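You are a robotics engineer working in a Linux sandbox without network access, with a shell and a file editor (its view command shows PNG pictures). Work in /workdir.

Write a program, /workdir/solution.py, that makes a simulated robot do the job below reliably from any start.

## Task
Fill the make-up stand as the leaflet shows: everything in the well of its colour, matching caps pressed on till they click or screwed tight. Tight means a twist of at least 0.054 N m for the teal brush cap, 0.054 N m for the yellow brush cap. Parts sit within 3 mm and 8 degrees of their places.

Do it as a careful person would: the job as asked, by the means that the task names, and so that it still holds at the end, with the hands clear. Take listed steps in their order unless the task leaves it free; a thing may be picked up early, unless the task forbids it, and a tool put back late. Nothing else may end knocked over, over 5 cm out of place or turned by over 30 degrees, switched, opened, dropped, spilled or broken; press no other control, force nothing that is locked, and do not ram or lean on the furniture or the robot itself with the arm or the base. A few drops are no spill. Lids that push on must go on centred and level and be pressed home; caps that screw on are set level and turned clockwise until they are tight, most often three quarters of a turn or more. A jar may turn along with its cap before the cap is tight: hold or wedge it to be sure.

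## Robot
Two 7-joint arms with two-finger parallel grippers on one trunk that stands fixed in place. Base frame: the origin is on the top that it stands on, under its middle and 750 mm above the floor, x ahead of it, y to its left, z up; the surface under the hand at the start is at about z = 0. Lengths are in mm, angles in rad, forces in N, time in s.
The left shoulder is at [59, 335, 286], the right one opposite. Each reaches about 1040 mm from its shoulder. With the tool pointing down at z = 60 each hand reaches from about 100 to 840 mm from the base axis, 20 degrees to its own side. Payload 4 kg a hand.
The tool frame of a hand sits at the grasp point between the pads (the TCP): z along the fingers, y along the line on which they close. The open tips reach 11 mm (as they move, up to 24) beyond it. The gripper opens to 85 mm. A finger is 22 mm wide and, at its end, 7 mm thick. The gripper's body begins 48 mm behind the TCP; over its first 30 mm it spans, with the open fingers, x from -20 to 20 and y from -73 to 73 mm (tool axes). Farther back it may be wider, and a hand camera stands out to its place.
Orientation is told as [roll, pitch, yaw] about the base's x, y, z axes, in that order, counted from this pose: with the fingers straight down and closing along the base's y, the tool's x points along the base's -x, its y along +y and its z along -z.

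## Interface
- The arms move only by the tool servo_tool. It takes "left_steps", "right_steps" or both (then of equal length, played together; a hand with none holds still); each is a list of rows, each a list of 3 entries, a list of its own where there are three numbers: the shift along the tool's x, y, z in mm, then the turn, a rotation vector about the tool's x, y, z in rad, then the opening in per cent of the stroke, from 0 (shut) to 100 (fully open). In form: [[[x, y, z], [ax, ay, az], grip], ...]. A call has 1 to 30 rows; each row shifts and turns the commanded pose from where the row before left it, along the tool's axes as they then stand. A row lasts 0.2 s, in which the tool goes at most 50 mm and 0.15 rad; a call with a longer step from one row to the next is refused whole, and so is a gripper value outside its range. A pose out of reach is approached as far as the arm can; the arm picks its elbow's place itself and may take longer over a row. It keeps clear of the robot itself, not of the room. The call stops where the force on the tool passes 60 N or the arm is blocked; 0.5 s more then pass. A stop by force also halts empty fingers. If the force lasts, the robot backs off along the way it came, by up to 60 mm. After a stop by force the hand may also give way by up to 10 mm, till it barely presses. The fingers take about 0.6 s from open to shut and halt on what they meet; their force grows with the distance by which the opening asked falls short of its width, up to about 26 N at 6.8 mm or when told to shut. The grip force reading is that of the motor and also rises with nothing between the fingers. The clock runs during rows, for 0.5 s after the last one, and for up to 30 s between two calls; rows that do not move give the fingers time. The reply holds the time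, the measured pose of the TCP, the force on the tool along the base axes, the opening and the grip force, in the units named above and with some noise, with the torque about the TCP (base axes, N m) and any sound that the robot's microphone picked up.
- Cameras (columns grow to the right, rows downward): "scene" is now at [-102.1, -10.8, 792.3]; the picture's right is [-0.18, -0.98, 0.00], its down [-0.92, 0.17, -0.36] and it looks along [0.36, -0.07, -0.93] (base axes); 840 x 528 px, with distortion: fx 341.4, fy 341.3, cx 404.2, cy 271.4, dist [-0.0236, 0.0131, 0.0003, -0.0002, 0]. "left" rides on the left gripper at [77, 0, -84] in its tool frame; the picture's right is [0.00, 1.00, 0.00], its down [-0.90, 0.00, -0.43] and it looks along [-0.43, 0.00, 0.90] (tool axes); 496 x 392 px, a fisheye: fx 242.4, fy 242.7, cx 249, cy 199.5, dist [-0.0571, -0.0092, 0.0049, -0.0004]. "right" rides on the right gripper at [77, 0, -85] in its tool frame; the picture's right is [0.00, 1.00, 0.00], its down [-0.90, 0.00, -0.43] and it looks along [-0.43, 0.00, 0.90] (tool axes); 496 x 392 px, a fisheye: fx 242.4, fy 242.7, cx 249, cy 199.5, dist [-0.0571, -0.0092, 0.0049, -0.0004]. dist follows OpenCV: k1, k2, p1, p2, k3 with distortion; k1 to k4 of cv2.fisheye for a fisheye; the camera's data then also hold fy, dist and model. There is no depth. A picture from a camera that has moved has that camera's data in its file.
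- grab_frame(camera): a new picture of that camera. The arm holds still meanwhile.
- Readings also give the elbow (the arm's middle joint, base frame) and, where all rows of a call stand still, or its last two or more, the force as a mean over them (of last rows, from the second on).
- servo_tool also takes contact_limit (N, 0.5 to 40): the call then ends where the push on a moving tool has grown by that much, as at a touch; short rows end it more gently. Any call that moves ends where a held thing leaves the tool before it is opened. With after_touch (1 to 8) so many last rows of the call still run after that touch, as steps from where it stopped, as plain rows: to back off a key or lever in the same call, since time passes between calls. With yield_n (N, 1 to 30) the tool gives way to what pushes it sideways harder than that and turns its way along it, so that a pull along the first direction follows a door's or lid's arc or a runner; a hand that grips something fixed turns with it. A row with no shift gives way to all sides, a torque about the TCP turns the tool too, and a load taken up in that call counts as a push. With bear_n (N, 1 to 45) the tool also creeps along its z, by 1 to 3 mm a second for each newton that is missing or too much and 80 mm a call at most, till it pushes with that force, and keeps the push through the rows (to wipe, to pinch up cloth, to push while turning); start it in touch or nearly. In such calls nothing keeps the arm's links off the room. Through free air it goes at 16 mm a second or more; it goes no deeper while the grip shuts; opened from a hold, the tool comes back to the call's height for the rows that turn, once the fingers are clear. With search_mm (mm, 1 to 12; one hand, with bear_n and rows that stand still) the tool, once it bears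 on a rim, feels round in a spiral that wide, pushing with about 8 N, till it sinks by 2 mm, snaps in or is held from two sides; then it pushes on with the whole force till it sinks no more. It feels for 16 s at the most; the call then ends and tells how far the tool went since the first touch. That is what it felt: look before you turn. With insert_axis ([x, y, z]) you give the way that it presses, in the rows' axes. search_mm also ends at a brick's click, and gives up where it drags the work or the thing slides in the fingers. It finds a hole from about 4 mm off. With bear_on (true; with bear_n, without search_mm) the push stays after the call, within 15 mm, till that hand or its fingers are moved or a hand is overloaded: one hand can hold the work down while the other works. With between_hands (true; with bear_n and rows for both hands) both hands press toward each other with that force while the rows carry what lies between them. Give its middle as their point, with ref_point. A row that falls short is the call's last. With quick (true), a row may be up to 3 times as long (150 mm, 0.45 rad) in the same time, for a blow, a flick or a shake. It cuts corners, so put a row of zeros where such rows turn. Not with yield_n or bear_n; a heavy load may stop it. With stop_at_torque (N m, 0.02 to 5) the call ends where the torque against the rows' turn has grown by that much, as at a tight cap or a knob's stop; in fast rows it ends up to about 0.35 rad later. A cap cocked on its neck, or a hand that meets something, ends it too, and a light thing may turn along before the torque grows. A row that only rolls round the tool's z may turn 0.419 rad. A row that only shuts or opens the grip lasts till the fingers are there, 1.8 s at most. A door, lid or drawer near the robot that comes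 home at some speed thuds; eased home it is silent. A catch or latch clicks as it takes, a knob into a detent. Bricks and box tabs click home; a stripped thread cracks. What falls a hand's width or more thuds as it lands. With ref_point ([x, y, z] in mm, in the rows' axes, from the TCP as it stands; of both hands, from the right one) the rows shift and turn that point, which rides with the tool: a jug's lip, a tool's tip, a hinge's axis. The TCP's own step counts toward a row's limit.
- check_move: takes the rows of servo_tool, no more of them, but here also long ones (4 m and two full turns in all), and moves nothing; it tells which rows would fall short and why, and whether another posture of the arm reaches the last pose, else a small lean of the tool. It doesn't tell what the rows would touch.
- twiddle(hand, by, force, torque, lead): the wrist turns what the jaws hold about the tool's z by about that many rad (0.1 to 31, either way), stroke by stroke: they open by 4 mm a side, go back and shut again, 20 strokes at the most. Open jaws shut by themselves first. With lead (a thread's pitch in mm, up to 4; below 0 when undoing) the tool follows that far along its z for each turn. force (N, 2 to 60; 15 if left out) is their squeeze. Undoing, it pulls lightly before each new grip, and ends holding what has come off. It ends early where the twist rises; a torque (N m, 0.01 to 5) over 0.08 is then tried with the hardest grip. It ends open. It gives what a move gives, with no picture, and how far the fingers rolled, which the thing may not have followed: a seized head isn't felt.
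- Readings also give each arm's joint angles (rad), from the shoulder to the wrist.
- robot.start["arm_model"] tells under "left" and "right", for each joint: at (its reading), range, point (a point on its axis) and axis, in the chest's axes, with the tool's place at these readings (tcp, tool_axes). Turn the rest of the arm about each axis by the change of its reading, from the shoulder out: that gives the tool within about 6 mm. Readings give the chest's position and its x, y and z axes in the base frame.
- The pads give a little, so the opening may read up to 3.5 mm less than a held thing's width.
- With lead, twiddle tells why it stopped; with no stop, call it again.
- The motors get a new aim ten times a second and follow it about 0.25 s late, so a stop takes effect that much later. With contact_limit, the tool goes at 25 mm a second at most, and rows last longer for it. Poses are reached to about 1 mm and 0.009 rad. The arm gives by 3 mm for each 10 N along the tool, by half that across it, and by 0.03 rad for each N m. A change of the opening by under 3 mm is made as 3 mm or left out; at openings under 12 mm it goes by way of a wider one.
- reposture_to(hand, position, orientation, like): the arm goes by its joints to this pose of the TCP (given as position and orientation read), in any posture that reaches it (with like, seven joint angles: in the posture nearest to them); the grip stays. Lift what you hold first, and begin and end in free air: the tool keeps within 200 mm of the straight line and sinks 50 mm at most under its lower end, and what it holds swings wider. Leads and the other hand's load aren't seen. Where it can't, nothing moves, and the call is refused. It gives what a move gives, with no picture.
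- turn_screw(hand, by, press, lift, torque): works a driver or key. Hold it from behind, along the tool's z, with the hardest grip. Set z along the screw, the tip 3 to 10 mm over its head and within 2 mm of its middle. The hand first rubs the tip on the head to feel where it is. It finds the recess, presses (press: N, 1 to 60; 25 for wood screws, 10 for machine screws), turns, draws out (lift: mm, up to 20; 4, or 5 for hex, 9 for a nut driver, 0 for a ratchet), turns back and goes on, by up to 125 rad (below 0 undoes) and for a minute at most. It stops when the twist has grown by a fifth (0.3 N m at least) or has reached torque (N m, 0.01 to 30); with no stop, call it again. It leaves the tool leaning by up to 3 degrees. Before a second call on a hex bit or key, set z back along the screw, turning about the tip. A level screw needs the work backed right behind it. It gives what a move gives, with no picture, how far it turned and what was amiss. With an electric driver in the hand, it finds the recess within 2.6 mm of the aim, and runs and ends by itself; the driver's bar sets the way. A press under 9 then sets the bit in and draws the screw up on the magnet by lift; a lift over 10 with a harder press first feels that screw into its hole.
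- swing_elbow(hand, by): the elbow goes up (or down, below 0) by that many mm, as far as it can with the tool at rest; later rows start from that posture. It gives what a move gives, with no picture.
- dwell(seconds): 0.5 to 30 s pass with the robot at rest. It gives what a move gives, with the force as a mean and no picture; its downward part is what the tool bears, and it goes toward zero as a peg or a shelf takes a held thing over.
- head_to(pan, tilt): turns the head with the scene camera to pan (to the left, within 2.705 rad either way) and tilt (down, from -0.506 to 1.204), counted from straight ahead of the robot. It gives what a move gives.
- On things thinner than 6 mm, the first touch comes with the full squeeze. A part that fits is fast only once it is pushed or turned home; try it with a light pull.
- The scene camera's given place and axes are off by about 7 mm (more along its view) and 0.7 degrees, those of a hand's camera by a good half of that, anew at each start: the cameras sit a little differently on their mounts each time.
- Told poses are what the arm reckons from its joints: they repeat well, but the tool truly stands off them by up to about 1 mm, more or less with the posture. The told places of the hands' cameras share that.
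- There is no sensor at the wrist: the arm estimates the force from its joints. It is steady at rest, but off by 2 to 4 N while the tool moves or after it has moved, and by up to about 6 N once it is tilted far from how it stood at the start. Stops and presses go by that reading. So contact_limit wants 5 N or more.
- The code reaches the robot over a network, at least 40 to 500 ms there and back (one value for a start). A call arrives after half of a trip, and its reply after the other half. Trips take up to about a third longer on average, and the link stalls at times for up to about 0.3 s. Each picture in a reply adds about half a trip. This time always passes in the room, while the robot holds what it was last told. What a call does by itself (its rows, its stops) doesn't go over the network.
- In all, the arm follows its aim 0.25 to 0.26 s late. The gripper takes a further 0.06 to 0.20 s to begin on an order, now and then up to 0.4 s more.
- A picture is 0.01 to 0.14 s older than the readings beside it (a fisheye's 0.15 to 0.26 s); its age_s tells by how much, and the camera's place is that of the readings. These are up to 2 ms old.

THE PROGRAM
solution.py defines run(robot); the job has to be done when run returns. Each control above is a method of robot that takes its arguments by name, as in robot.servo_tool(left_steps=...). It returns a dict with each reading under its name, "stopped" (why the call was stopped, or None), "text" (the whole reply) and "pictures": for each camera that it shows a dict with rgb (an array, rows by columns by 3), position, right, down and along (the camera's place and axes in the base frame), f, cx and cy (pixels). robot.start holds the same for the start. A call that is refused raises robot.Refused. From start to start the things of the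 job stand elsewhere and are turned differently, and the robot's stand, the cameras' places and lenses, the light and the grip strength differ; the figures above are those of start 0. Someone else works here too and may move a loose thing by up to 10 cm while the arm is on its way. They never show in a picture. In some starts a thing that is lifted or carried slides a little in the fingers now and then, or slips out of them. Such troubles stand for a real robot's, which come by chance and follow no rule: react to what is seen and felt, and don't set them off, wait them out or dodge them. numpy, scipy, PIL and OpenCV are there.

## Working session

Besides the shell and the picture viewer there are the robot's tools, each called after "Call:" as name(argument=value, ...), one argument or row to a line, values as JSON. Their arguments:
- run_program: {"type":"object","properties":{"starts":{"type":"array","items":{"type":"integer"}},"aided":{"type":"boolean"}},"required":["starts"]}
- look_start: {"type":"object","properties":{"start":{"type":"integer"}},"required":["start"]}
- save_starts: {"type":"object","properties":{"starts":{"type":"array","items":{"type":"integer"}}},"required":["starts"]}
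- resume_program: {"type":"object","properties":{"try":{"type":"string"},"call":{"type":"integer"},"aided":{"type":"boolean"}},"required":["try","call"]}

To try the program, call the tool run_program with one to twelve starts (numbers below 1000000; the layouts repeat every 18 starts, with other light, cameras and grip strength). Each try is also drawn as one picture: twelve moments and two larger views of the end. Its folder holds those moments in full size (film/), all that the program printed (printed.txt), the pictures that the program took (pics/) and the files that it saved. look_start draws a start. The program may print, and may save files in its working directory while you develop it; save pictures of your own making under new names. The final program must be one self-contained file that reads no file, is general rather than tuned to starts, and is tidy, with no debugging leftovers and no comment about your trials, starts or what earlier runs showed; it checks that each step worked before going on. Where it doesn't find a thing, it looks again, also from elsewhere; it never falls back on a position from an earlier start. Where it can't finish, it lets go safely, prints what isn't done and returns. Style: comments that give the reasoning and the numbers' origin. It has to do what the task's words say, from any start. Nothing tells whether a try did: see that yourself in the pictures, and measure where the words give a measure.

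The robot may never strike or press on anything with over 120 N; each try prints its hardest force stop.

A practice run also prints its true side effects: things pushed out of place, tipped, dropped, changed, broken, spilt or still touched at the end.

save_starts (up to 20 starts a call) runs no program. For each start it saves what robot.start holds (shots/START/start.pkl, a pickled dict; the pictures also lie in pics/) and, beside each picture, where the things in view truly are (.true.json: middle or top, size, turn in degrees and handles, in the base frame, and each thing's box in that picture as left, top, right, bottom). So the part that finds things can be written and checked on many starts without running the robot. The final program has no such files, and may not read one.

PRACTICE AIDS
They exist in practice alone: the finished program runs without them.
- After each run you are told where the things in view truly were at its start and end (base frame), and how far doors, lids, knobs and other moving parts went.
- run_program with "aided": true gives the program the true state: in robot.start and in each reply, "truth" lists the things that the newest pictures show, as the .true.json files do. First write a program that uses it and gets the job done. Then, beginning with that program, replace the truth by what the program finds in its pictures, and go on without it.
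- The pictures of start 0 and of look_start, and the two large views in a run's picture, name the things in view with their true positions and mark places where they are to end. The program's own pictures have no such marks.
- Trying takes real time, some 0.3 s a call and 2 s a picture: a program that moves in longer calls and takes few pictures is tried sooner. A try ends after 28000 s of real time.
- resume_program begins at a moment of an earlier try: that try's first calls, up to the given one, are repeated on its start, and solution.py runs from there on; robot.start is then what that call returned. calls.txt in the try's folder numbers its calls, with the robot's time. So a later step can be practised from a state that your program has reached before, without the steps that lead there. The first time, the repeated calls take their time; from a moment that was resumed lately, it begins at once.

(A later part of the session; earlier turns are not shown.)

```bash
cd /workdir; cat src/h_look.py; cat tmp/devwrap.py; cat tmp/s.sh; cat tmp/ed.py
```

```text
from g_plan import *
# ---------------------------------------------------------------------------------------------
# Keeping the scene up to date
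# ---------------------------------------------------------------------------------------------

class Slide:
    """Follows a held part. It can only slide along the pads, the way its weight has pulled, and turn between them.

    That is what lets a single picture tell its pose, for all that it shows depth poorly.
    """

    def __init__(self, part, gripped, tool):
        self.part, self.gripped, self.downs = part, gripped, [-tool[2, :3]]
        self.far = False        # whether it has gone too far for its pose to be known well

    def follow(self, tool, view):
        """The part's pose in the tool frame: as it was gripped, unless the outline clearly lies elsewhere."""
        self.downs.append(-tool[2, :3])
        pieces = list(view.outline(self.part, tool @ self.gripped, view.usable))
        if sum(len(piece[1]) for piece in pieces) < 30:
            return self.gripped
        ways = [np.arctan2(x, z) for x, _, z in self.downs]
        ways = np.linspace(min(ways) - 0.14, max(ways) + 0.14, 3 + int(np.ptp(ways) / 0.2))
        angles = np.radians((-16, -8, -4, 0, 4, 8, 16))
        way, length, angle = np.array(list(product(ways, np.arange(-1.5, 30, 0.5), angles))).T
        shifts = length[:, None] * np.column_stack([np.sin(way), 0 * way, np.cos(way)])
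        middle, scores = self.part.middle(self.gripped), 0.0
        for paint, points, _, normals in pieces:
            moved = (apply(inverse(tool), points) - middle) @ turn(np.outer(angle, -EY)) + (middle + shifts)[:, None]
            # The light background bleeds half a pixel into the outline.
            scores += view.sharpness(paint, view.project(apply(tool, moved)) - 0.5 * normals, normals).sum(1)
        scores = scores * (1 - 0.006 * length - 0.6 * abs(angle))       # small slides are likelier
        best = np.argmax(scores)
        firm = scores[(length < 1.6) & (angle == 0)].max() >= 0.8 * scores[best]
        self.far = not firm and (length[best] > 12 or abs(angle[best]) > 0.1)
        return self.gripped if firm else nudged(self.gripped, np.append(shifts[best], angle[best] * EY), middle)


class Eyes:
    def __init__(self, robot, scene, arms):
        self.robot, self.scene, self.arms = robot, scene, arms
        self.leaflet = self.castor = self.slide = None
        self.doubted = set()    # things that a single picture didn't show in their places
        self.trusted = set()    # those of them that a look round then found there after all

    def look(self, arm):
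        """A view from a hand, with the hands and what it holds blanked out."""
        view = View(self.robot.grab_frame(camera=arm.hand)["pictures"][arm.hand], arm.mount, 0.5)
        view.usable = view.open_to(None, [make_hand(each.tool, each.width) for each in self.arms])
        if arm.held is not None:
            part = self.scene.carried
            if arm.width < 3:
                raise Hitch(f"the {part.name} has slipped out")
            arm.hold(part, self.slide.follow(arm.tool, view))
            view.usable = view.open_to(None, [Thing(part.name, part.pieces, arm.tool @ arm.held)])
        return view

    def get_bearings(self):
        """Find the boards and the furniture in the first pictures, or else in new ones from higher up."""
        pictures, views = self.robot.start["pictures"].values(), []
        for pan in (0.35, -0.35, None):
            for picture in pictures:
                views.append(View(picture, np.eye(4), 6))
                views[-1].usable = views[-1].open_to(None, [make_hand(arm.tool, arm.width) for arm in self.arms])
            boards = {hand: find_board(views, hand) for hand in HANDS}
            leaflet, castor = find_leaflet(views), boards["left"] and find_trolley(views, boards["left"])
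            if pan is None or all(found is not None for found in (boards["right"], leaflet, castor)):
                break
            self.robot.head_to(pan=pan, tilt=1.15)
            for arm in self.arms:
                arm.move(shifted(arm.aim, 30 * EZ) @ pose(turn(pan * EZ)), speed=0.5)
            pictures = [self.robot.grab_frame(camera=camera)["pictures"][camera] for camera in ("scene", *HANDS)]
        if not all(boards.values()):
            raise Hitch("the boards with the parts are not in sight")
        self.scene.boards, self.leaflet, self.castor = boards, leaflet, castor
        self.scene.furnish(leaflet, castor)

    def look_round(self, arm, centre, height=220, count=4):
        """Views from a hand that points down over a place, or as near to it as it can, and rolls between them."""
        balls = np.vstack([hand_balls(0), arm.load])
        rolls = (np.arange(count) - (count - 1) / 2) * 6.1 / count
        shifts = [0 * EX] + [radius * heading(k * np.pi / 4) for radius in range(25, 150, 25) for k in range(8)]
        for shift in shifts:
            tool = flat_pose(*(centre + shift)[:2], height, yaw_of(arm.aim @ pose(TOOL_DOWN))) @ pose(TOOL_DOWN)
            all_round = tool @ np.array([pose(turn(roll * EZ)) for roll in np.arange(0, 6.2, 0.4)])
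            costs, trails = arm.stances([tool])
            if (self.scene.room_gaps(apply(all_round, balls[:, :3]), balls[:, 3], 20).min() < 15
                    or costs.min(initial=np.inf) > 1.6):
                continue
            last_joint = trails[np.argmin(costs + abs(trails[:, 0] - arm.joints)[:, :6].max(1)), 0, 6]
            path = [tool @ pose(turn((roll - last_joint) * arm.chain.signs[6] * EZ))
                    for roll in (rolls if last_joint < 0 else -rolls)]
            with suppress(NoWay):
                arm.opening = 0.0
                arm.travel(path)
                views = [self.look(arm)]
                for goal in path[1:]:
                    arm.move(goal)
                    views.append(self.look(arm))
                return views
        raise NoWay(f"the {arm.hand} hand can't get over {np.rint(centre[:2])}")

    def nearest_arm(self, place):
        return min(self.arms, key=lambda arm: norm(arm.chain.shoulder - place) + norm(arm.aim[:3, 3] - place))

    def calibrate(self, arm):
        """Find the stand, and from it the camera's place on the hand. It fails if the stand is moved meanwhile."""
        scene = self.scene
        middle = between(*(board.frame for board in scene.boards.values()), 0.5)
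        for aside in (0, -80, 60, 0, 0):
            known = scene.stand.frame
            views = self.look_round(arm, middle[:3, 3] + aside * EX if known is None else known[:3, 3], 180, 3)
            mount, misfit = solve_mount(views, scene.stand)
            if self.find_stand(views) and misfit < 0.8:
                arm.mount = mount
                return
        raise Hitch(f"the {arm.hand} camera doesn't show the stand well")

    def survey(self):
        scene = self.scene
        self.get_bearings()
        looks = []
        for arm in self.arms[::-1]:
            self.calibrate(arm)
            views = self.look_round(arm, scene.boards[arm.hand].frame[:3, 3])
            board = scene.boards[arm.hand] = find_board(views, arm.hand) or scene.boards[arm.hand]
            if arm.hand == "right":
                scene.cloth = find_cloth(views, board)
            else:
                castor = find_trolley(views, board)
                scene.furnish(self.leaflet, self.castor if castor is None else castor)
            looks.append((views, board.frame[:3, 3]))
        self.search(looks)

    def search(self, looks):
        """Look for all missing parts in (views, middle of their region)."""
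        scene = self.scene
        for (views, centre), part in product(looks, scene.missing()):
            if part.frame is None and self.near_stand(centre):
                self.find_in_place(part, views)
        for colour in WELLS:
            # A part's shape may also fit on the other part of its colour, so each gets the first pick in turn.
            orders = permutations(part for part in scene.missing() if part.colour == colour)
            _, picks = max((self.pick_places(order, looks) for order in orders), key=lambda item: item[0])
            for part, frame, views in picks:
                part.frame, part.sunk = frame, part.sunk if frame[2, 2] > 0.9 else None
            for part, frame, views in picks:
                part.pointing = end_evidence(part, frame, views, self.masks(views, part))

    def pick_places(self, parts, looks):
        """Let parts take the best places that are left, one by one. Gives their worth, and each (part, pose, views)."""
        scene, total, picks = self.scene, 0, []
        taken = scene.others() + [
            Thing("dot", [round_piece(colour, (STAND_TOP, DOT_RADIUS + 1), at=dot)], scene.stand.frame, colour)
            for colour, (_, _, dot) in WELLS.items()]
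        for part in parts:
            part.sunk = 24 if part.kind == "blusher brush" else None        # it may stand in its holder
            board = scene.boards["right" if part.kind in HOSTS else "left"]     # the one with its socket or peg
            likely = board.middle() if part.last_seen is None else part.last_seen
            found = []
            for views, centre in looks:
                if best := search_part(part, views, taken, scene.floor_at, norm((TABLE - centre)[..., :2]) < 270):
                    far = ramp(norm(part.middle(best.frame) - likely), 120, 400)
                    found.append((max(best.gain, 20) * (1 - 0.5 * far), best.frame, views))
            if found:
                worth, frame, views = max(found, key=lambda item: item[0])
                total += worth
                picks.append((part, frame, views))
                taken.append(Thing(part.name, part.pieces, frame, part.colour))
        return total, picks

    def find_in_place(self, part, views):
        """See whether a part that was lost sight of stands in its place, having slipped in."""
        scene, host = self.scene, self.scene.host(part)
        if part.last_seen is None or host not in (None, *scene.placed):
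            return
        last_seen = part.last_seen
        scene.place(part, scene.goal(part))
        seen = match(part, part.frame, views, self.masks(views, part))
        if seen.share < LEAST_SHARE[part.kind] or seen.whole < 0.6:
            scene.lose(part)
            part.last_seen = last_seen
        elif host is None:
            scene.done.add(part)

    def review(self, place):
        """Look round over a place, and bring all that is near it up to date."""
        scene = self.scene
        views = self.look_round(self.nearest_arm(place), place)
        before = {thing: thing.middle() for thing in self.doubted if thing.frame is not None}
        if (scene.stand in self.doubted or self.near_stand(place)) and self.find_stand(views):
            self.doubted.discard(scene.stand)
        for hand, board in scene.boards.items():
            if norm((board.middle() - place)[:2]) < 150:
                scene.boards[hand] = find_board(views, hand) or board
        in_doubt = {part for part in scene.others() if part in before and norm((before[part] - place)[:2]) < 150}
        self.doubted -= in_doubt
        for part in self.gone(views, place) | in_doubt - set(scene.placed):
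            scene.lose(part)
        self.search([(views, place)])
        self.trusted |= {thing for thing, middle in before.items() if thing not in self.doubted
                         and thing.frame is not None and norm(thing.middle() - middle) < 5}

    def catch_up(self):
        """Look for doubted and missing things where they were last seen, then all over the table."""
        scene = self.scene
        left, right = (scene.boards[hand].frame[:3, 3] for hand in HANDS)
        elsewhere = [(left + right) / 2 + (x, 0, 0) for x in (70, -110)]
        elsewhere += [board + (x, side * y, 0) for x, y in ((0, 0), (130, 60), (-110, 150), (-130, -100))
                      for board, side in ((left, 1), (right, -1))]
        visited = []
        while True:
            self.doubted = {thing for thing in self.doubted if thing.frame is not None}
            wanted = [thing.middle() for thing in self.doubted] + [part.last_seen for part in scene.missing()]
            if not wanted:
                return
            wanted = [place for place in wanted if place is not None]
            elsewhere.sort(key=lambda place: norm(place - wanted[0]) if wanted else 0)
            places = [place for place in wanted + elsewhere if all(norm((place - old)[:2]) > 50 for old in visited)]
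            if not places:
                break
            visited.append(places[0])
            with suppress(NoWay):
                self.review(places[0])
        scene.given_up.update(scene.missing())
        self.doubted.clear()

    # ---- checks on the way ------------------------------------------------------------------

    def masks(self, views, part):
        """What can be seen of a part in each view."""
        others, middle = self.scene.others(part), part.middle()
        if middle[2] < STAND_TOP + 10 and self.scene.floor_at(middle) < STAND_TOP:
            others.append(self.scene.stand)
        if part in self.scene.placed:
            others = [other for other in others if other is not self.scene.host(part)]
        twins = [other for other in others if other.colour == part.colour]
        return [view.open_to(middle, others) & view.open_to(None, twins) for view in views]

    def near_stand(self, place):
        return norm((self.scene.stand.middle() - place)[:2]) < 200

    def stand_fit(self, frame, views):
        """The stand's pose near this one; None if too few of its dots are where they should be."""
        scene, before = self.scene, self.scene.stand.frame
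        scene.move_stand(frame)
        masks = [view.open_to(None, scene.others()) for view in views]
        if before is not None:
            scene.move_stand(before)
        scene.stand.frame = before

        def prior(trial):
            return np.append(level_prior(0)(trial), (trial - frame)[:2, 3] / 3)

        frame = fit(scene.stand, frame, views, masks, prior)
        rings = [apply(frame, (points + points.mean(0)) / 2) for _, points in scene.stand.pieces[1:]]
        right = sum(likeness(views[-1:], masks[-1:], colour, ring).mean() for colour, ring in zip(WELLS, rings))
        in_sight = sum(sample(masks[-1], views[-1].project(ring)).mean() for ring in rings)
        return frame if right >= 0.6 * in_sight - 0.3 else None

    def find_stand(self, views):
        """Find the stand where it was, or else anywhere in the views; tell whether it was found."""
        before = self.scene.stand.frame
        frame = None if before is None else self.stand_fit(before, views)
        for view in views[::-1]:
            if frame is None and (rough := find_stand(view)) is not None:
                frame = self.stand_fit(rough, [view])
        if frame is not None:
            self.scene.move_stand(frame)
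        return frame is not None

    def gone(self, views, place):
        """The parts round a place that the views no longer show."""
        parts = [part for part in self.scene.others()
                 if norm((part.middle() - place)[:2]) < 170 and self.scene.cap_on(part) is None]
        matches = [match(part, part.frame, views, self.masks(views, part)) for part in parts]
        return {part for part, seen in zip(parts, matches) if seen.area > 150 and seen.whole < 0.15}

    def doubt(self, things):
        things = set(things) - self.trusted
        if things:
            self.doubted |= things
            raise Moved("the " + " and the ".join(thing.name for thing in things) + " may have been moved")

    def check_stand(self, views):
        frame = self.stand_fit(self.scene.stand.frame, views)
        if frame is None:
            self.doubt([self.scene.stand])
        elif self.scene.move_stand(frame) > 8:
            raise Moved("the stand has been moved")

    def check_round(self, views, place):
        """Make sure that nothing has been moved near a place to which a hand is about to go down."""
        sight = unit(views[-1].frame[:3, 3] - self.scene.stand.frame[:3, 3] - STAND_TOP * EZ)
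        if self.near_stand(place) and sight[2] > 0.42:      # from lower down, glare hides the dots
            self.check_stand(views)
        self.doubt(self.gone(views[-1:], place) - set(self.scene.placed))

    def refit(self, part, views):
        """Correct where a resting part is and how it is turned. Its height and slope stay."""
        before, masks = part.frame, self.masks(views, part)
        frame = fit(part, before, views, masks, resting_prior(part, before))
        seen = match(part, frame, views[-1:], masks[-1:])
        if seen.area > 150 and seen.whole < 0.3:
            self.doubt([part])
            return
        yaw = turn_of(frame[:3, :3] @ before[:3, :3].T)[2] if part.square or abs(before[2, 2]) < 0.9 else 0.0
        core = apply(before, part.core)
        part.frame = nudged(before, np.append((apply(frame, part.core) - core) * (1, 1, 0), yaw * EZ), core)
        if part in self.scene.placed:
            self.scene.place(part, part.frame)

    def check_ends(self, part, views):
        """Make sure, from near by, which way a part points."""
        part.pointing += end_evidence(part, part.frame, views, self.masks(views, part))
        if part.pointing < -0.1:
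            part.frame, part.pointing = part.reversed(part.frame), -part.pointing
            raise Moved(f"the {part.name} points the other way")


# ===== dev logging =====
import pickle, time, traceback, builtins, sys
np.set_printoptions(precision=1, suppress=True, linewidth=200)
_LOG = open('log.txt', 'w'); _ST = dict(t=0.0, n=0, truth={}, job=None, pics=[], hitches=0)
def log(*a): builtins.print(f"{_ST['t']:7.1f}", *a, file=_LOG, flush=True)
def print(*a):
    _ST['hitches'] += 1; log('PRINT', *a)
_CAP = dict(hitches=20, t=2100)
class _Cap(Exception): pass
class _Proxy:
    def __init__(s, r): s._r = r; s.start = r.start; s.Refused = r.Refused
    def __getattr__(s, name):
        f = getattr(s._r, name)
        def call(**k):
            if _ST['hitches'] > _CAP['hitches'] or _ST['t'] > _CAP['t']: raise _Cap()
            try: r = f(**k)
            except s._r.Refused as e:
                log('REFUSED', name, e, *([k['hand'], [a.joints.tolist() for a in _ST['job'].arms], np.round(k['like'], 3).tolist()] if 'like' in k else [])); raise
            _ST['n'] += 1; _ST['t'] = r.get('time', _ST['t']); j = _ST['job']
            if r.get('truth'): _ST['truth'].update({t['name']: t for t in r['truth']})
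            if name == 'grab_frame':
                p = r['pictures'][k['camera']]
                _ST['pics'].append(dict(cam=k['camera'], t=_ST['t'], call=_ST['n'], p={a: b for a, b in p.items() if a != 'rgb'}, truth=r.get('truth'), who=[fr.name for fr in traceback.extract_stack()[-6:-2]],
                    tool={a.hand: a.tool for a in j.arms}, width={a.hand: a.width for a in j.arms}, mount={a.hand: a.mount for a in j.arms}, held=next((a.held for a in j.arms if a.hand == k['camera']), None), part=_ST.get('part'),
                    stand=j.scene.stand.frame, boards={h: b.frame for h, b in j.scene.boards.items()}, parts={q.name: (q.frame, q.sunk) for q in j.scene.parts}, placed=[q.name for q in j.scene.placed]))
                pickle.dump(_ST['pics'], open('pics.pkl', 'wb')); log(f"#{_ST['n']} pic {len(_ST['pics'])}")
            elif name != 'head_to':
                h = k.get('hand') or ('left' if 'left_steps' in k else 'right')
                extra = [l.replace("the force on the tool changed by as much as was asked; the commanded pose now lies on the row's line, as far along as the tool got", 'TOUCH') for l in r['text'].split('\n') if not l.startswith(('left_', 'right_', 'time', 'chest', 'head pan', 'left joints', 'right joints', 'hardest press', 'stops so'))]
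                who = [fr.name for fr in traceback.extract_stack()[-5:-1] if fr.name != 'play']
                log(f"#{_ST['n']}", h[0], '.'.join(who), len(k.get(h + '_steps', [])), np.array(r[h + '_position']), 'F', np.array(r[h + '_wrist_force']), 'w', r[h + '_gripper_width'], *extra, *(['q', np.array(r[h + '_joint angles'])] if 'travel' in who else []),
                    *(['miss', np.round(abs(np.array(k['like']) - r[h + '_joint angles']).max(), 2)] if 'like' in k else []))
            return r
        return call
def _err(part, frame):
    t = _ST['truth'].get(part.name)
    if t is None or frame is None: return ''
    return f"err {part.middle(frame) - t['centre']} tilt {np.degrees(np.arccos(np.clip(frame[2, 2], -1, 1))):.0f}/{t['tilt']}"
def _wrap(cls, name, before=None, after=None):
    f = getattr(cls, name) if isinstance(cls, type) else cls[name]
    def g(*a, **k):
        c = before(*a, **k) if before else None; t0 = time.process_time()
        r = f(*a, **k)
        if after: after(r, c, time.process_time() - t0, *a, **k)
        return r
    setattr(cls, name, g) if isinstance(cls, type) else cls.__setitem__(name, g)
def _pose(p, f): return 'None' if f is None else f"{p.middle(f)} z{np.round(f[:3, 2], 2).tolist()}"
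def _take(j, part, hold): _ST['part'] = part.name
_wrap(Job, 'take', _take)
_wrap(globals(), 'solve_mount', None, lambda r, c, dt, *a: log('MOUNT', r[0][:3, 3], round(r[1], 2)))
_wrap(Eyes, 'search', lambda e, l: e.scene.missing(), lambda r, c, dt, e, l: [log('FOUND', p.name, _pose(p, p.frame), _err(p, p.frame)) for p in c])
_wrap(Eyes, 'refit', lambda e, p, v: p.frame, lambda r, c, dt, e, p, v: log('refit', p.name, p.middle() - p.middle(c), f'{np.degrees(apart(c, p.frame)[1]):.1f}deg', _err(p, p.frame)))
_wrap(Eyes, 'check_stand', lambda e, v: e.scene.stand.frame, lambda r, c, dt, e, v: apart(c, e.scene.stand.frame)[0] > 1 and log('stand moved', (e.scene.stand.frame - c)[:2, 3], _err(Thing('make-up stand', e.scene.stand.pieces), e.scene.stand.frame)))
def _slide(r, c, dt, s, tool, v):
    t = _ST['truth'].get(s.part.name)
    log('inhand', s.part.name, *(['SLID', s.part.middle(r) - s.part.middle(s.gripped), f'{np.degrees(apart(r, s.gripped)[1]):.0f}deg'] if r is not s.gripped else []), 'true', apply(inverse(tool), t['centre']) - s.part.middle(s.gripped) if t else '')
_wrap(Slide, 'follow', None, _slide)
_wrap(Eyes, 'check_ends', lambda e, p, v: p.pointing, lambda r, c, dt, e, p, v: p.kind != 'lipstick' and abs(p.frame[2, 2]) < .9 and log('ends', p.name, round(c, 2), round(p.pointing, 2)))
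_wrap(Job, 'peck', lambda j, a, p, seat: log('PECK', p.name, 'seat', seat[:3, 3]))
_wrap(Scene, 'lose', lambda s, p: log('LOSE', p.name))
_wrap(Scene, 'furnish', lambda s, l, c: log('ROOM', *[None if f is None else f[:2, 3] for f in (l, c, s.boards['left'].frame, s.boards['right'].frame)]))
_wrap(Planner, 'next_move', None, lambda r, c, dt, *a: log('PLAN', f'{dt:.1f}s', *([r[0].name, _pose(r[0], r[0].frame), r[1].hold.arm.hand, r[1].hold.grip.slant, round(r[1].hold.grip.cost, 1), r[1].hold.opening, '->', _pose(r[0], r[1].spot)] if r else ['NONE'])))
_wrap(Job, '__init__', lambda j, r: _ST.update(job=j))
_run = run
def run(robot):
    try: _run(_Proxy(robot))
    except _Cap: log('CAPPED'); builtins.print('CAPPED')
    except Exception: log('CRASH', traceback.format_exc()); builtins.print('CRASH'); return
    finally: log('CPU', round(time.process_time()))
    j = _ST['job']; builtins.print('done', len(j.scene.done), 'hitches', _ST['hitches'] - 1)
#!/bin/bash
# s.sh RUN : summary of hitches
for d in /workdir/runs/$1_start*; do echo "== ${d##*/}"; grep -h "PRINT\|CRASH\|CAPPED\|REFUSED\|PECK\|SLID\|leant\|out of reach\|CPU\|Error\|stand moved\|thud\|crack" $d/log.txt | cut -c1-${2:-150}; done
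def sub(path, old, new, count=1):
    path = '/workdir/' + path; s = open(path).read()
    assert s.count(old) >= 1, (path, old[:60])
    open(path, 'w').write(s.replace(old, new, count))
def cut(path, start, end, new):
    path = '/workdir/' + path; s = open(path).read()
    a = s.index(start); b = s.index(end, a) if end else len(s)
    open(path, 'w').write(s[:a] + new + s[b:]); return s[a:b]
```

```bash
cd /workdir; ls runs/020_start9/ runs/020_start9/film | head -40; cat tmp/w8.py; grep -n "PRINT\|PLAN" runs/020_start9/log.txt | cut -c1-170 | tail -42
```

```text
runs/020_start9/:
calls.txt
film
film.png
log.txt
pics
pics.pkl
printed.txt
solution.py

runs/020_start9/film:
00_0s.png
01_37s.png
02_80s.png
03_150s.png
04_224s.png
05_329s.png
06_575s.png
07_895s.png
08_1173s.png
09_1375s.png
10_1612s.png
11_1800s.png
from ksim import *
import ksim
@wrap(Arm,'route')
def _(f,a,path,avoid=None,*x,**k):
    r=f(a,path,avoid,*x,**k)
    if not r:
        c,t=a.stances(path);print('NOROUTE',a.hand,path[0][:3,3],'z',path[0][:3,2],'w',a.width,a.opening,'stances',len(c),'start strain',a.strain(a.joints[None]),'tried',len(x[1]))
        for q in [a.joints]+[t[k,0] for k in np.argsort(c)[:3]]:
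            P,R=a.body(q);g=a.scene.room_gaps(P[:,3:],R[3:],30)[0];print('   ',q,'gap',g.min().round(1),'ball',g.argmin()+3,'low',(P[...,2]-R).min().round())
        ksim.W.n['nr']+=1
        if ksim.W.n['nr']>=2: raise Cap()
    return r
for i in sys.argv[1:]:
    if i.isdigit(): print(one(int(i)))
466: 1155.0 PLAN 11.8s orange lipstick cap [ 172.  -198.8   10. ] z[-1.0, -0.06, -0.0] right (114, 1) 0.1 32.0 -> [180. -60.  10.] z[-0.87, -0.5, 0.0]
488: 1210.5 PLAN 0.4s orange lipstick cap [180. -60.  10.] z[-0.87, -0.5, 0.0] left (35, 1) 0.1 32.0 -> None
511: 1259.9 PRINT orange lipstick cap: the hand can't put the orange lipstick cap there as it holds it
521: 1292.4 PLAN 1.3s orange lipstick cap [180. -60.  10.] z[-0.87, -0.5, 0.0] left (45, 0) 0.3 32.0 -> None
535: 1323.1 PRINT orange lipstick cap: the hand can't put the orange lipstick cap there as it holds it
544: 1353.3 PLAN 1.7s orange lipstick cap [180. -60.  10.] z[-0.87, -0.5, 0.0] left (45, 1) 0.3 32.0 -> None
557: 1383.9 PRINT orange lipstick cap: the hand can't put the orange lipstick cap there as it holds it
566: 1417.7 PLAN 0.3s pink lipstick cap [ 342.1 -162.4   29.9] z[-0.0, -0.0, 1.0] right (0, 0) 0.1 32.0 -> None
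598: 1471.4 PLAN 0.8s red lipstick cap [ 302.5 -257.2   29.7] z[0.0, -0.0, 1.0] right (12, 0) 0.1 32.0 -> None
624: 1517.1 PLAN 0.6s purple lipstick cap [ 260.9 -345.1   29.7] z[0.0, 0.0, 1.0] right (24, 0) 0.1 32.0 -> None
638: 1544.5 PRINT purple lipstick cap: the purple lipstick may have been moved
668: 1614.5 PLAN 2.4s orange lipstick cap [180. -60.  10.] z[-0.87, -0.5, 0.0] left (35, 1) 0.1 32.0 -> None
684: 1642.9 PRINT orange lipstick cap: the hand can't put the orange lipstick cap there as it holds it
694: 1673.6 PLAN 2.8s orange lipstick cap [180. -60.  10.] z[-0.87, -0.5, 0.0] left (35, 1) 0.4 32.0 -> None
706: 1695.1 PRINT orange lipstick cap: the hand can't put the orange lipstick cap there as it holds it
715: 1727.3 PLAN 2.0s orange lipstick cap [180. -60.  10.] z[-0.87, -0.5, 0.0] left (55, 1) 0.5 32.0 -> None
760: 1799.0 PLAN 0.7s blue blusher brush [390.   64.    8.3] z[-0.0, -1.0, 0.05] left (55, 0) 1.8 26.0 -> None
761: 1799.0 PRINT blusher brush: the left arm has no free way to [390.  39. 174.]
762: 1799.0 PLAN 0.5s blue blusher brush [390.   64.    8.3] z[-0.0, -1.0, 0.05] left (55, 1) 1.8 26.0 -> None
763: 1799.0 PRINT blusher brush: the left arm has no free way to [390.  39. 174.]
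764: 1799.0 PLAN 0.6s blue blusher brush [390.   64.    8.3] z[-0.0, -1.0, 0.05] left (35, 1) 1.8 26.0 -> None
765: 1799.0 PRINT blusher brush: the left arm has no free way to [390.  35. 170.]
766: 1799.0 PLAN 27.3s blue blusher brush [390.   64.    8.3] z[-0.0, -1.0, 0.05] left (90, 0) 1.2 26.0 -> [375.   56.    8.3] z[0.0, 1.0, 0.05]
767: 1799.0 PRINT blusher brush: the left arm has no free way to [390.  76. 176.]
768: 1799.0 PLAN 26.3s blue blusher brush [390.   64.    8.3] z[-0.0, -1.0, 0.05] left (90, 1) 1.2 26.0 -> [375.   56.    8.3] z[0.0, 1.0, 0.05]
769: 1799.0 PRINT blusher brush: the left arm has no free way to [390.  76. 176.]
770: 1799.0 PLAN 33.4s blue blusher brush [390.   64.    8.3] z[-0.0, -1.0, 0.05] left (55, 0) 1.8 26.0 -> None
771: 1799.0 PRINT blusher brush: the left arm has no free way to [390.  39. 174.]
772: 1799.0 PLAN 32.2s blue blusher brush [390.   64.    8.3] z[-0.0, -1.0, 0.05] left (55, 1) 1.8 26.0 -> None
773: 1799.0 PRINT blusher brush: the left arm has no free way to [390.  39. 174.]
774: 1799.0 PLAN 32.0s blue blusher brush [390.   64.    8.3] z[-0.0, -1.0, 0.05] left (35, 1) 1.8 26.0 -> None
775: 1799.0 PRINT blusher brush: the left arm has no free way to [390.  35. 170.]
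776: 1799.0 PLAN 34.1s blue blusher brush [390.   64.    8.3] z[-0.0, -1.0, 0.05] left (114, 0) 1.5 26.0 -> [375.   56.    8.3] z[0.0, 1.0, 0.05]
777: 1799.0 PRINT blusher brush: the left arm has no free way to [390. 101. 174.]
778: 1799.0 PLAN 31.8s blue blusher brush [390.   64.    8.3] z[-0.0, -1.0, 0.05] left (70, 0) 1.7 26.0 -> [388.   67.5   8.3] z[0.5, 0.86, 0.05]
779: 1799.0 PRINT blusher brush: the left arm has no free way to [390.  78. 175.]
780: 1799.0 PLAN 30.2s blue blusher brush [390.   64.    8.3] z[-0.0, -1.0, 0.05] left (70, 1) 1.7 26.0 -> [388.   67.5   8.3] z[0.5, 0.86, 0.05]
781: 1799.0 PRINT blusher brush: the left arm has no free way to [390.  78. 175.]
782: 1799.0 PLAN 32.6s blue blusher brush [390.   64.    8.3] z[-0.0, -1.0, 0.05] left (114, 1) 1.5 26.0 -> [375.   56.    8.3] z[0.0, 1.0, 0.05]
783: 1799.0 PRINT blusher brush: the left arm has no free way to [390. 101. 174.]
784: 1799.0 PRINT Stopped: the left hand can't get over [266.   2.]
785: 1799.0 PRINT Not done: blue blusher brush
```

View /workdir/runs/020_start9/film.png

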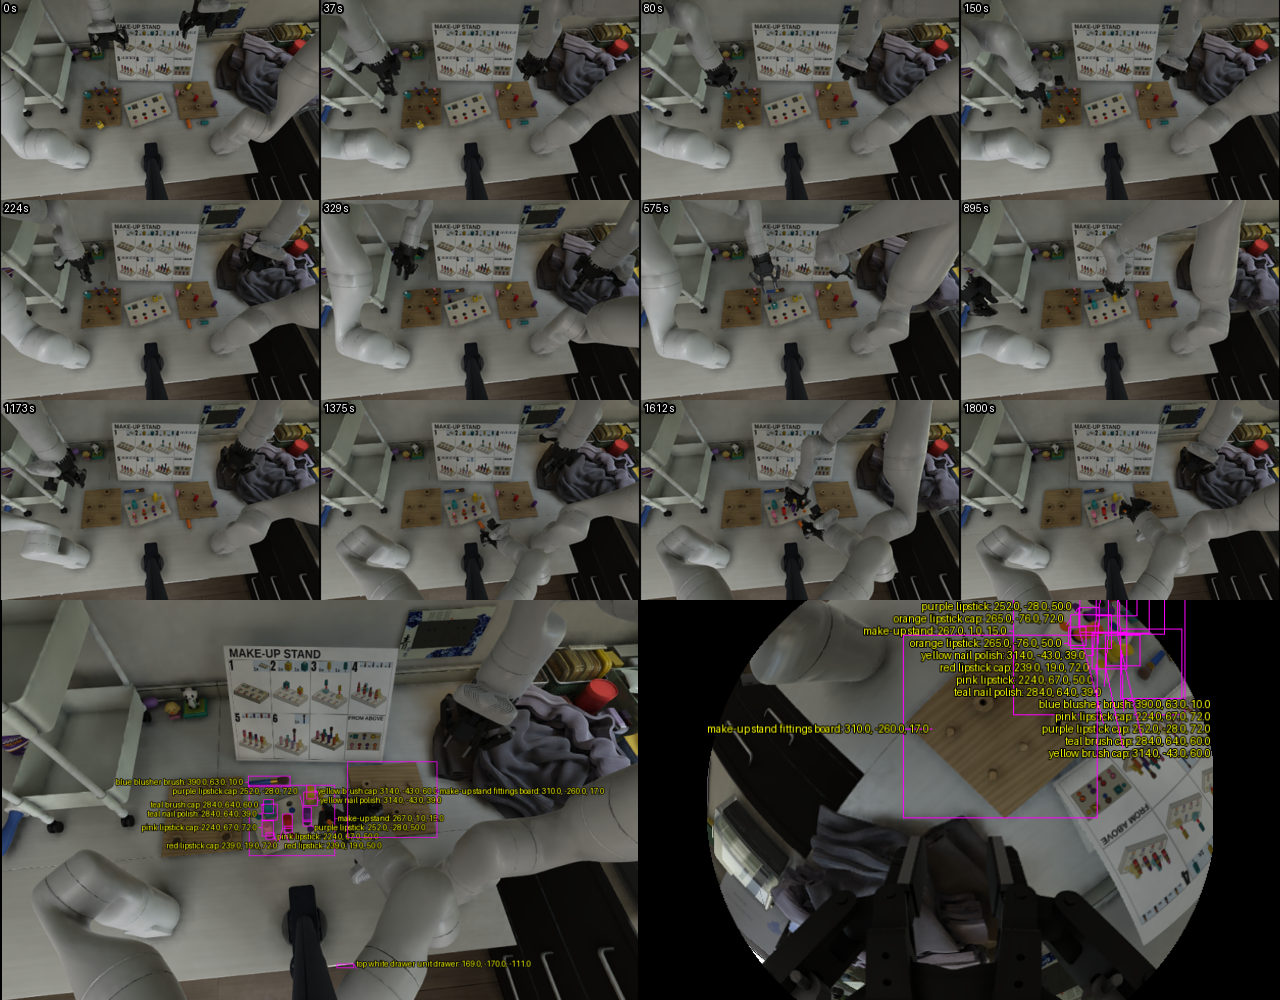

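```bash
cd /workdir; grep -n "blusher" runs/020_start9/log.txt | cut -c1-170 | head -8; sed -n 488,520p runs/020_start9/log.txt | cut -c1-190
```

```text
49:   85.0 FOUND blue blusher brush [384.9 209.5  65.2] z[0.01, 0.01, 1.0] err [-0.1 -0.5  0.2] tilt 0/0
119:  256.1 PLAN 13.0s blue blusher brush [384.9 209.5  65.2] z[0.01, 0.01, 1.0] left (35, 1) 1.7 26.0 -> [390.   64.    8.3] z[-0.0, -1.0, 0.05]
123:  276.1 refit blue blusher brush [1.1 0.9 0. ] 0.0deg err [0.9 0.4 0.2] tilt 0/0
126:  281.4 refit blue blusher brush [0.3 0.2 0. ] 0.0deg err [1.2 0.6 0.2] tilt 0/0
129:  287.2 LOSE blue blusher brush
135:  306.1 inhand blue blusher brush true [-1.4  0.4  1.2]
760: 1799.0 PLAN 0.7s blue blusher brush [390.   64.    8.3] z[-0.0, -1.0, 0.05] left (55, 0) 1.8 26.0 -> None
761: 1799.0 PRINT blusher brush: the left arm has no free way to [390.  39. 174.]
 1210.5 PLAN 0.4s orange lipstick cap [180. -60.  10.] z[-0.87, -0.5, 0.0] left (35, 1) 0.1 32.0 -> None
 1216.2 #332 r make_way.travel.move 10 [ 281.  -329.2  280.4] F [1.4 2.1 0.9] w 31.9 q [ 1.  -0.3  0.7  2.1  0.2  1.2  0.2]
 1220.0 #333 l approach.travel.reposture.reposture 0 [213.6 144.3 593.9] F [-0.8  2.8 -0.3] w 30.7 q [ 1.1 -0.8  0.1  1.9  0.1  1.   1.7] miss 0.01
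 1220.0 REFUSED reposture_to it found no way there; nothing moved left [[1.136, -0.829, 0.12, 1.85, 0.061, 1.011, 1.677], [0.979, -0.29, 0.742, 2.122, 0.206, 1.243, 0.197]] [0.635, -1.281, -
 1225.9 #334 l travel.reposture.reposture.reposture 0 [ 19.  135.7 721.6] F [-0.8  0.9  0.4] w 30.7 q [ 1.9 -0.6 -0.7  1.7  1.2  1.6  0.1] miss 1.23
 1225.9 REFUSED reposture_to it found no way there; nothing moved left [[1.925, -0.579, -0.7, 1.714, 1.175, 1.559, 0.148], [0.979, -0.29, 0.742, 2.122, 0.206, 1.243, 0.197]] [0.635, -1.281, 
 1228.8 #335 l reposture.reposture.reposture.reposture 0 [-107.9  115.5  733.3] F [-1.1  1.1  0.6] w 30.7 miss 1.5
 1231.8 #336 l reposture.reposture.reposture.reposture 0 [-253.8   69.2  689.9] F [0.2 0.2 3.2] w 30.7 miss 1.18
 1231.8 REFUSED reposture_to it found no way there; nothing moved left [[0.922, -0.798, -1.36, 1.578, 0.979, 1.026, -0.194], [0.979, -0.29, 0.742, 2.122, 0.206, 1.243, 0.197]] [-0.812, -1.18
 1236.5 #337 l approach.travel.reposture.reposture 0 [ -62.1 -149.3  400.3] F [-1.5  1.9  2.3] w 30.7 q [-0.1 -1.2 -1.4  1.5 -0.1  1.1 -0.6] miss 0.07
 1241.0 #338 l approach.travel.reposture.reposture 0 [145.3 -80.1 169.7] F [-1.3  0.4  2.3] w 30.7 q [-0.8 -1.2 -1.9  1.4 -0.2  1.4 -1.8] miss 0.04
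 1243.2 #339 l approach.travel.move 4 [145.2 -80.  169.6] F [-1.3  0.4  2.4] w 30.7 q [-0.8 -1.2 -1.9  1.4 -0.2  1.4 -1.8]
 1243.2 #340 pic 91
 1243.2 stand moved [ 0.5 -1.6] err [-1.1  0.1  0.1] tilt 0/0
 1243.2 refit orange lipstick cap [-2.2 -0.6  0. ] 0.0deg err [-1.2  0.4 -0. ] tilt 90/90
 1250.7 #341 l approach.lower.feel 28 [143.1 -80.2  46.9] F [1.8 1.4 1.3] w 30.7
 1250.7 #342 pic 92
 1250.7 refit orange lipstick cap [ 0.4 -0.3  0. ] 0.3deg err [-0.7  0.1 -0. ] tilt 90/90
 1250.7 ends orange lipstick cap 1.09 1.99
 1255.0 #343 l approach.lower.feel 12 [171.7 -64.8  24.7] F [-1.5  0.2  0.5] w 30.7
 1256.8 #344 l g.take.grip 2 [171.6 -64.9  24.8] F [-1.3  0.1  0.2] w 19.7
 1256.8 LOSE orange lipstick cap
 1259.9 #345 l deliver.withdraw.move 11 [171.  -64.5 170.1] F [ 0.4  1.  -1.1] w 19.7
 1259.9 PRINT orange lipstick cap: the hand can't put the orange lipstick cap there as it holds it
 1266.6 #346 l do_step.advance.deliver 2 [171.  -64.5 169.9] F [ 0.4  1.  -1. ] w 19.7
 1277.9 #347 l carry.travel.move 4 [172.8 -64.6 170. ] F [-0.7  1.  -0.8] w 19.7 q [-0.8 -1.2 -1.9  1.5 -0.2  1.3 -1.7]
 1277.9 #348 pic 93
 1277.9 inhand orange lipstick cap true [ 0.8  0.4 -0.1]
 1277.9 stand moved [-0.3  1. ] err [-1.3  0.4  0.1] tilt 0/0
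 1285.7 #349 l deliver.lay_down.feel 30 [173.1 -63.3  28.5] F [-1.3 -0.6  2.9] w 19.7
 1287.3 #350 l deliver.lay_down.feel 3 [173.5 -63.1  24.1] F [-2.6  0.3  3.2] w 19.7 stopped in row 3 (left hand): TOUCH
 1288.8 #351 l lay_down.release.grip 2 [173.5 -63.1  24.1] F [-2.4  0.2  2.5] w 31.9
 1292.4 #352 l release.withdraw.move 13 [144.  -79.9 169.1] F [-0.2 -1.  -0.4] w 31.9
```

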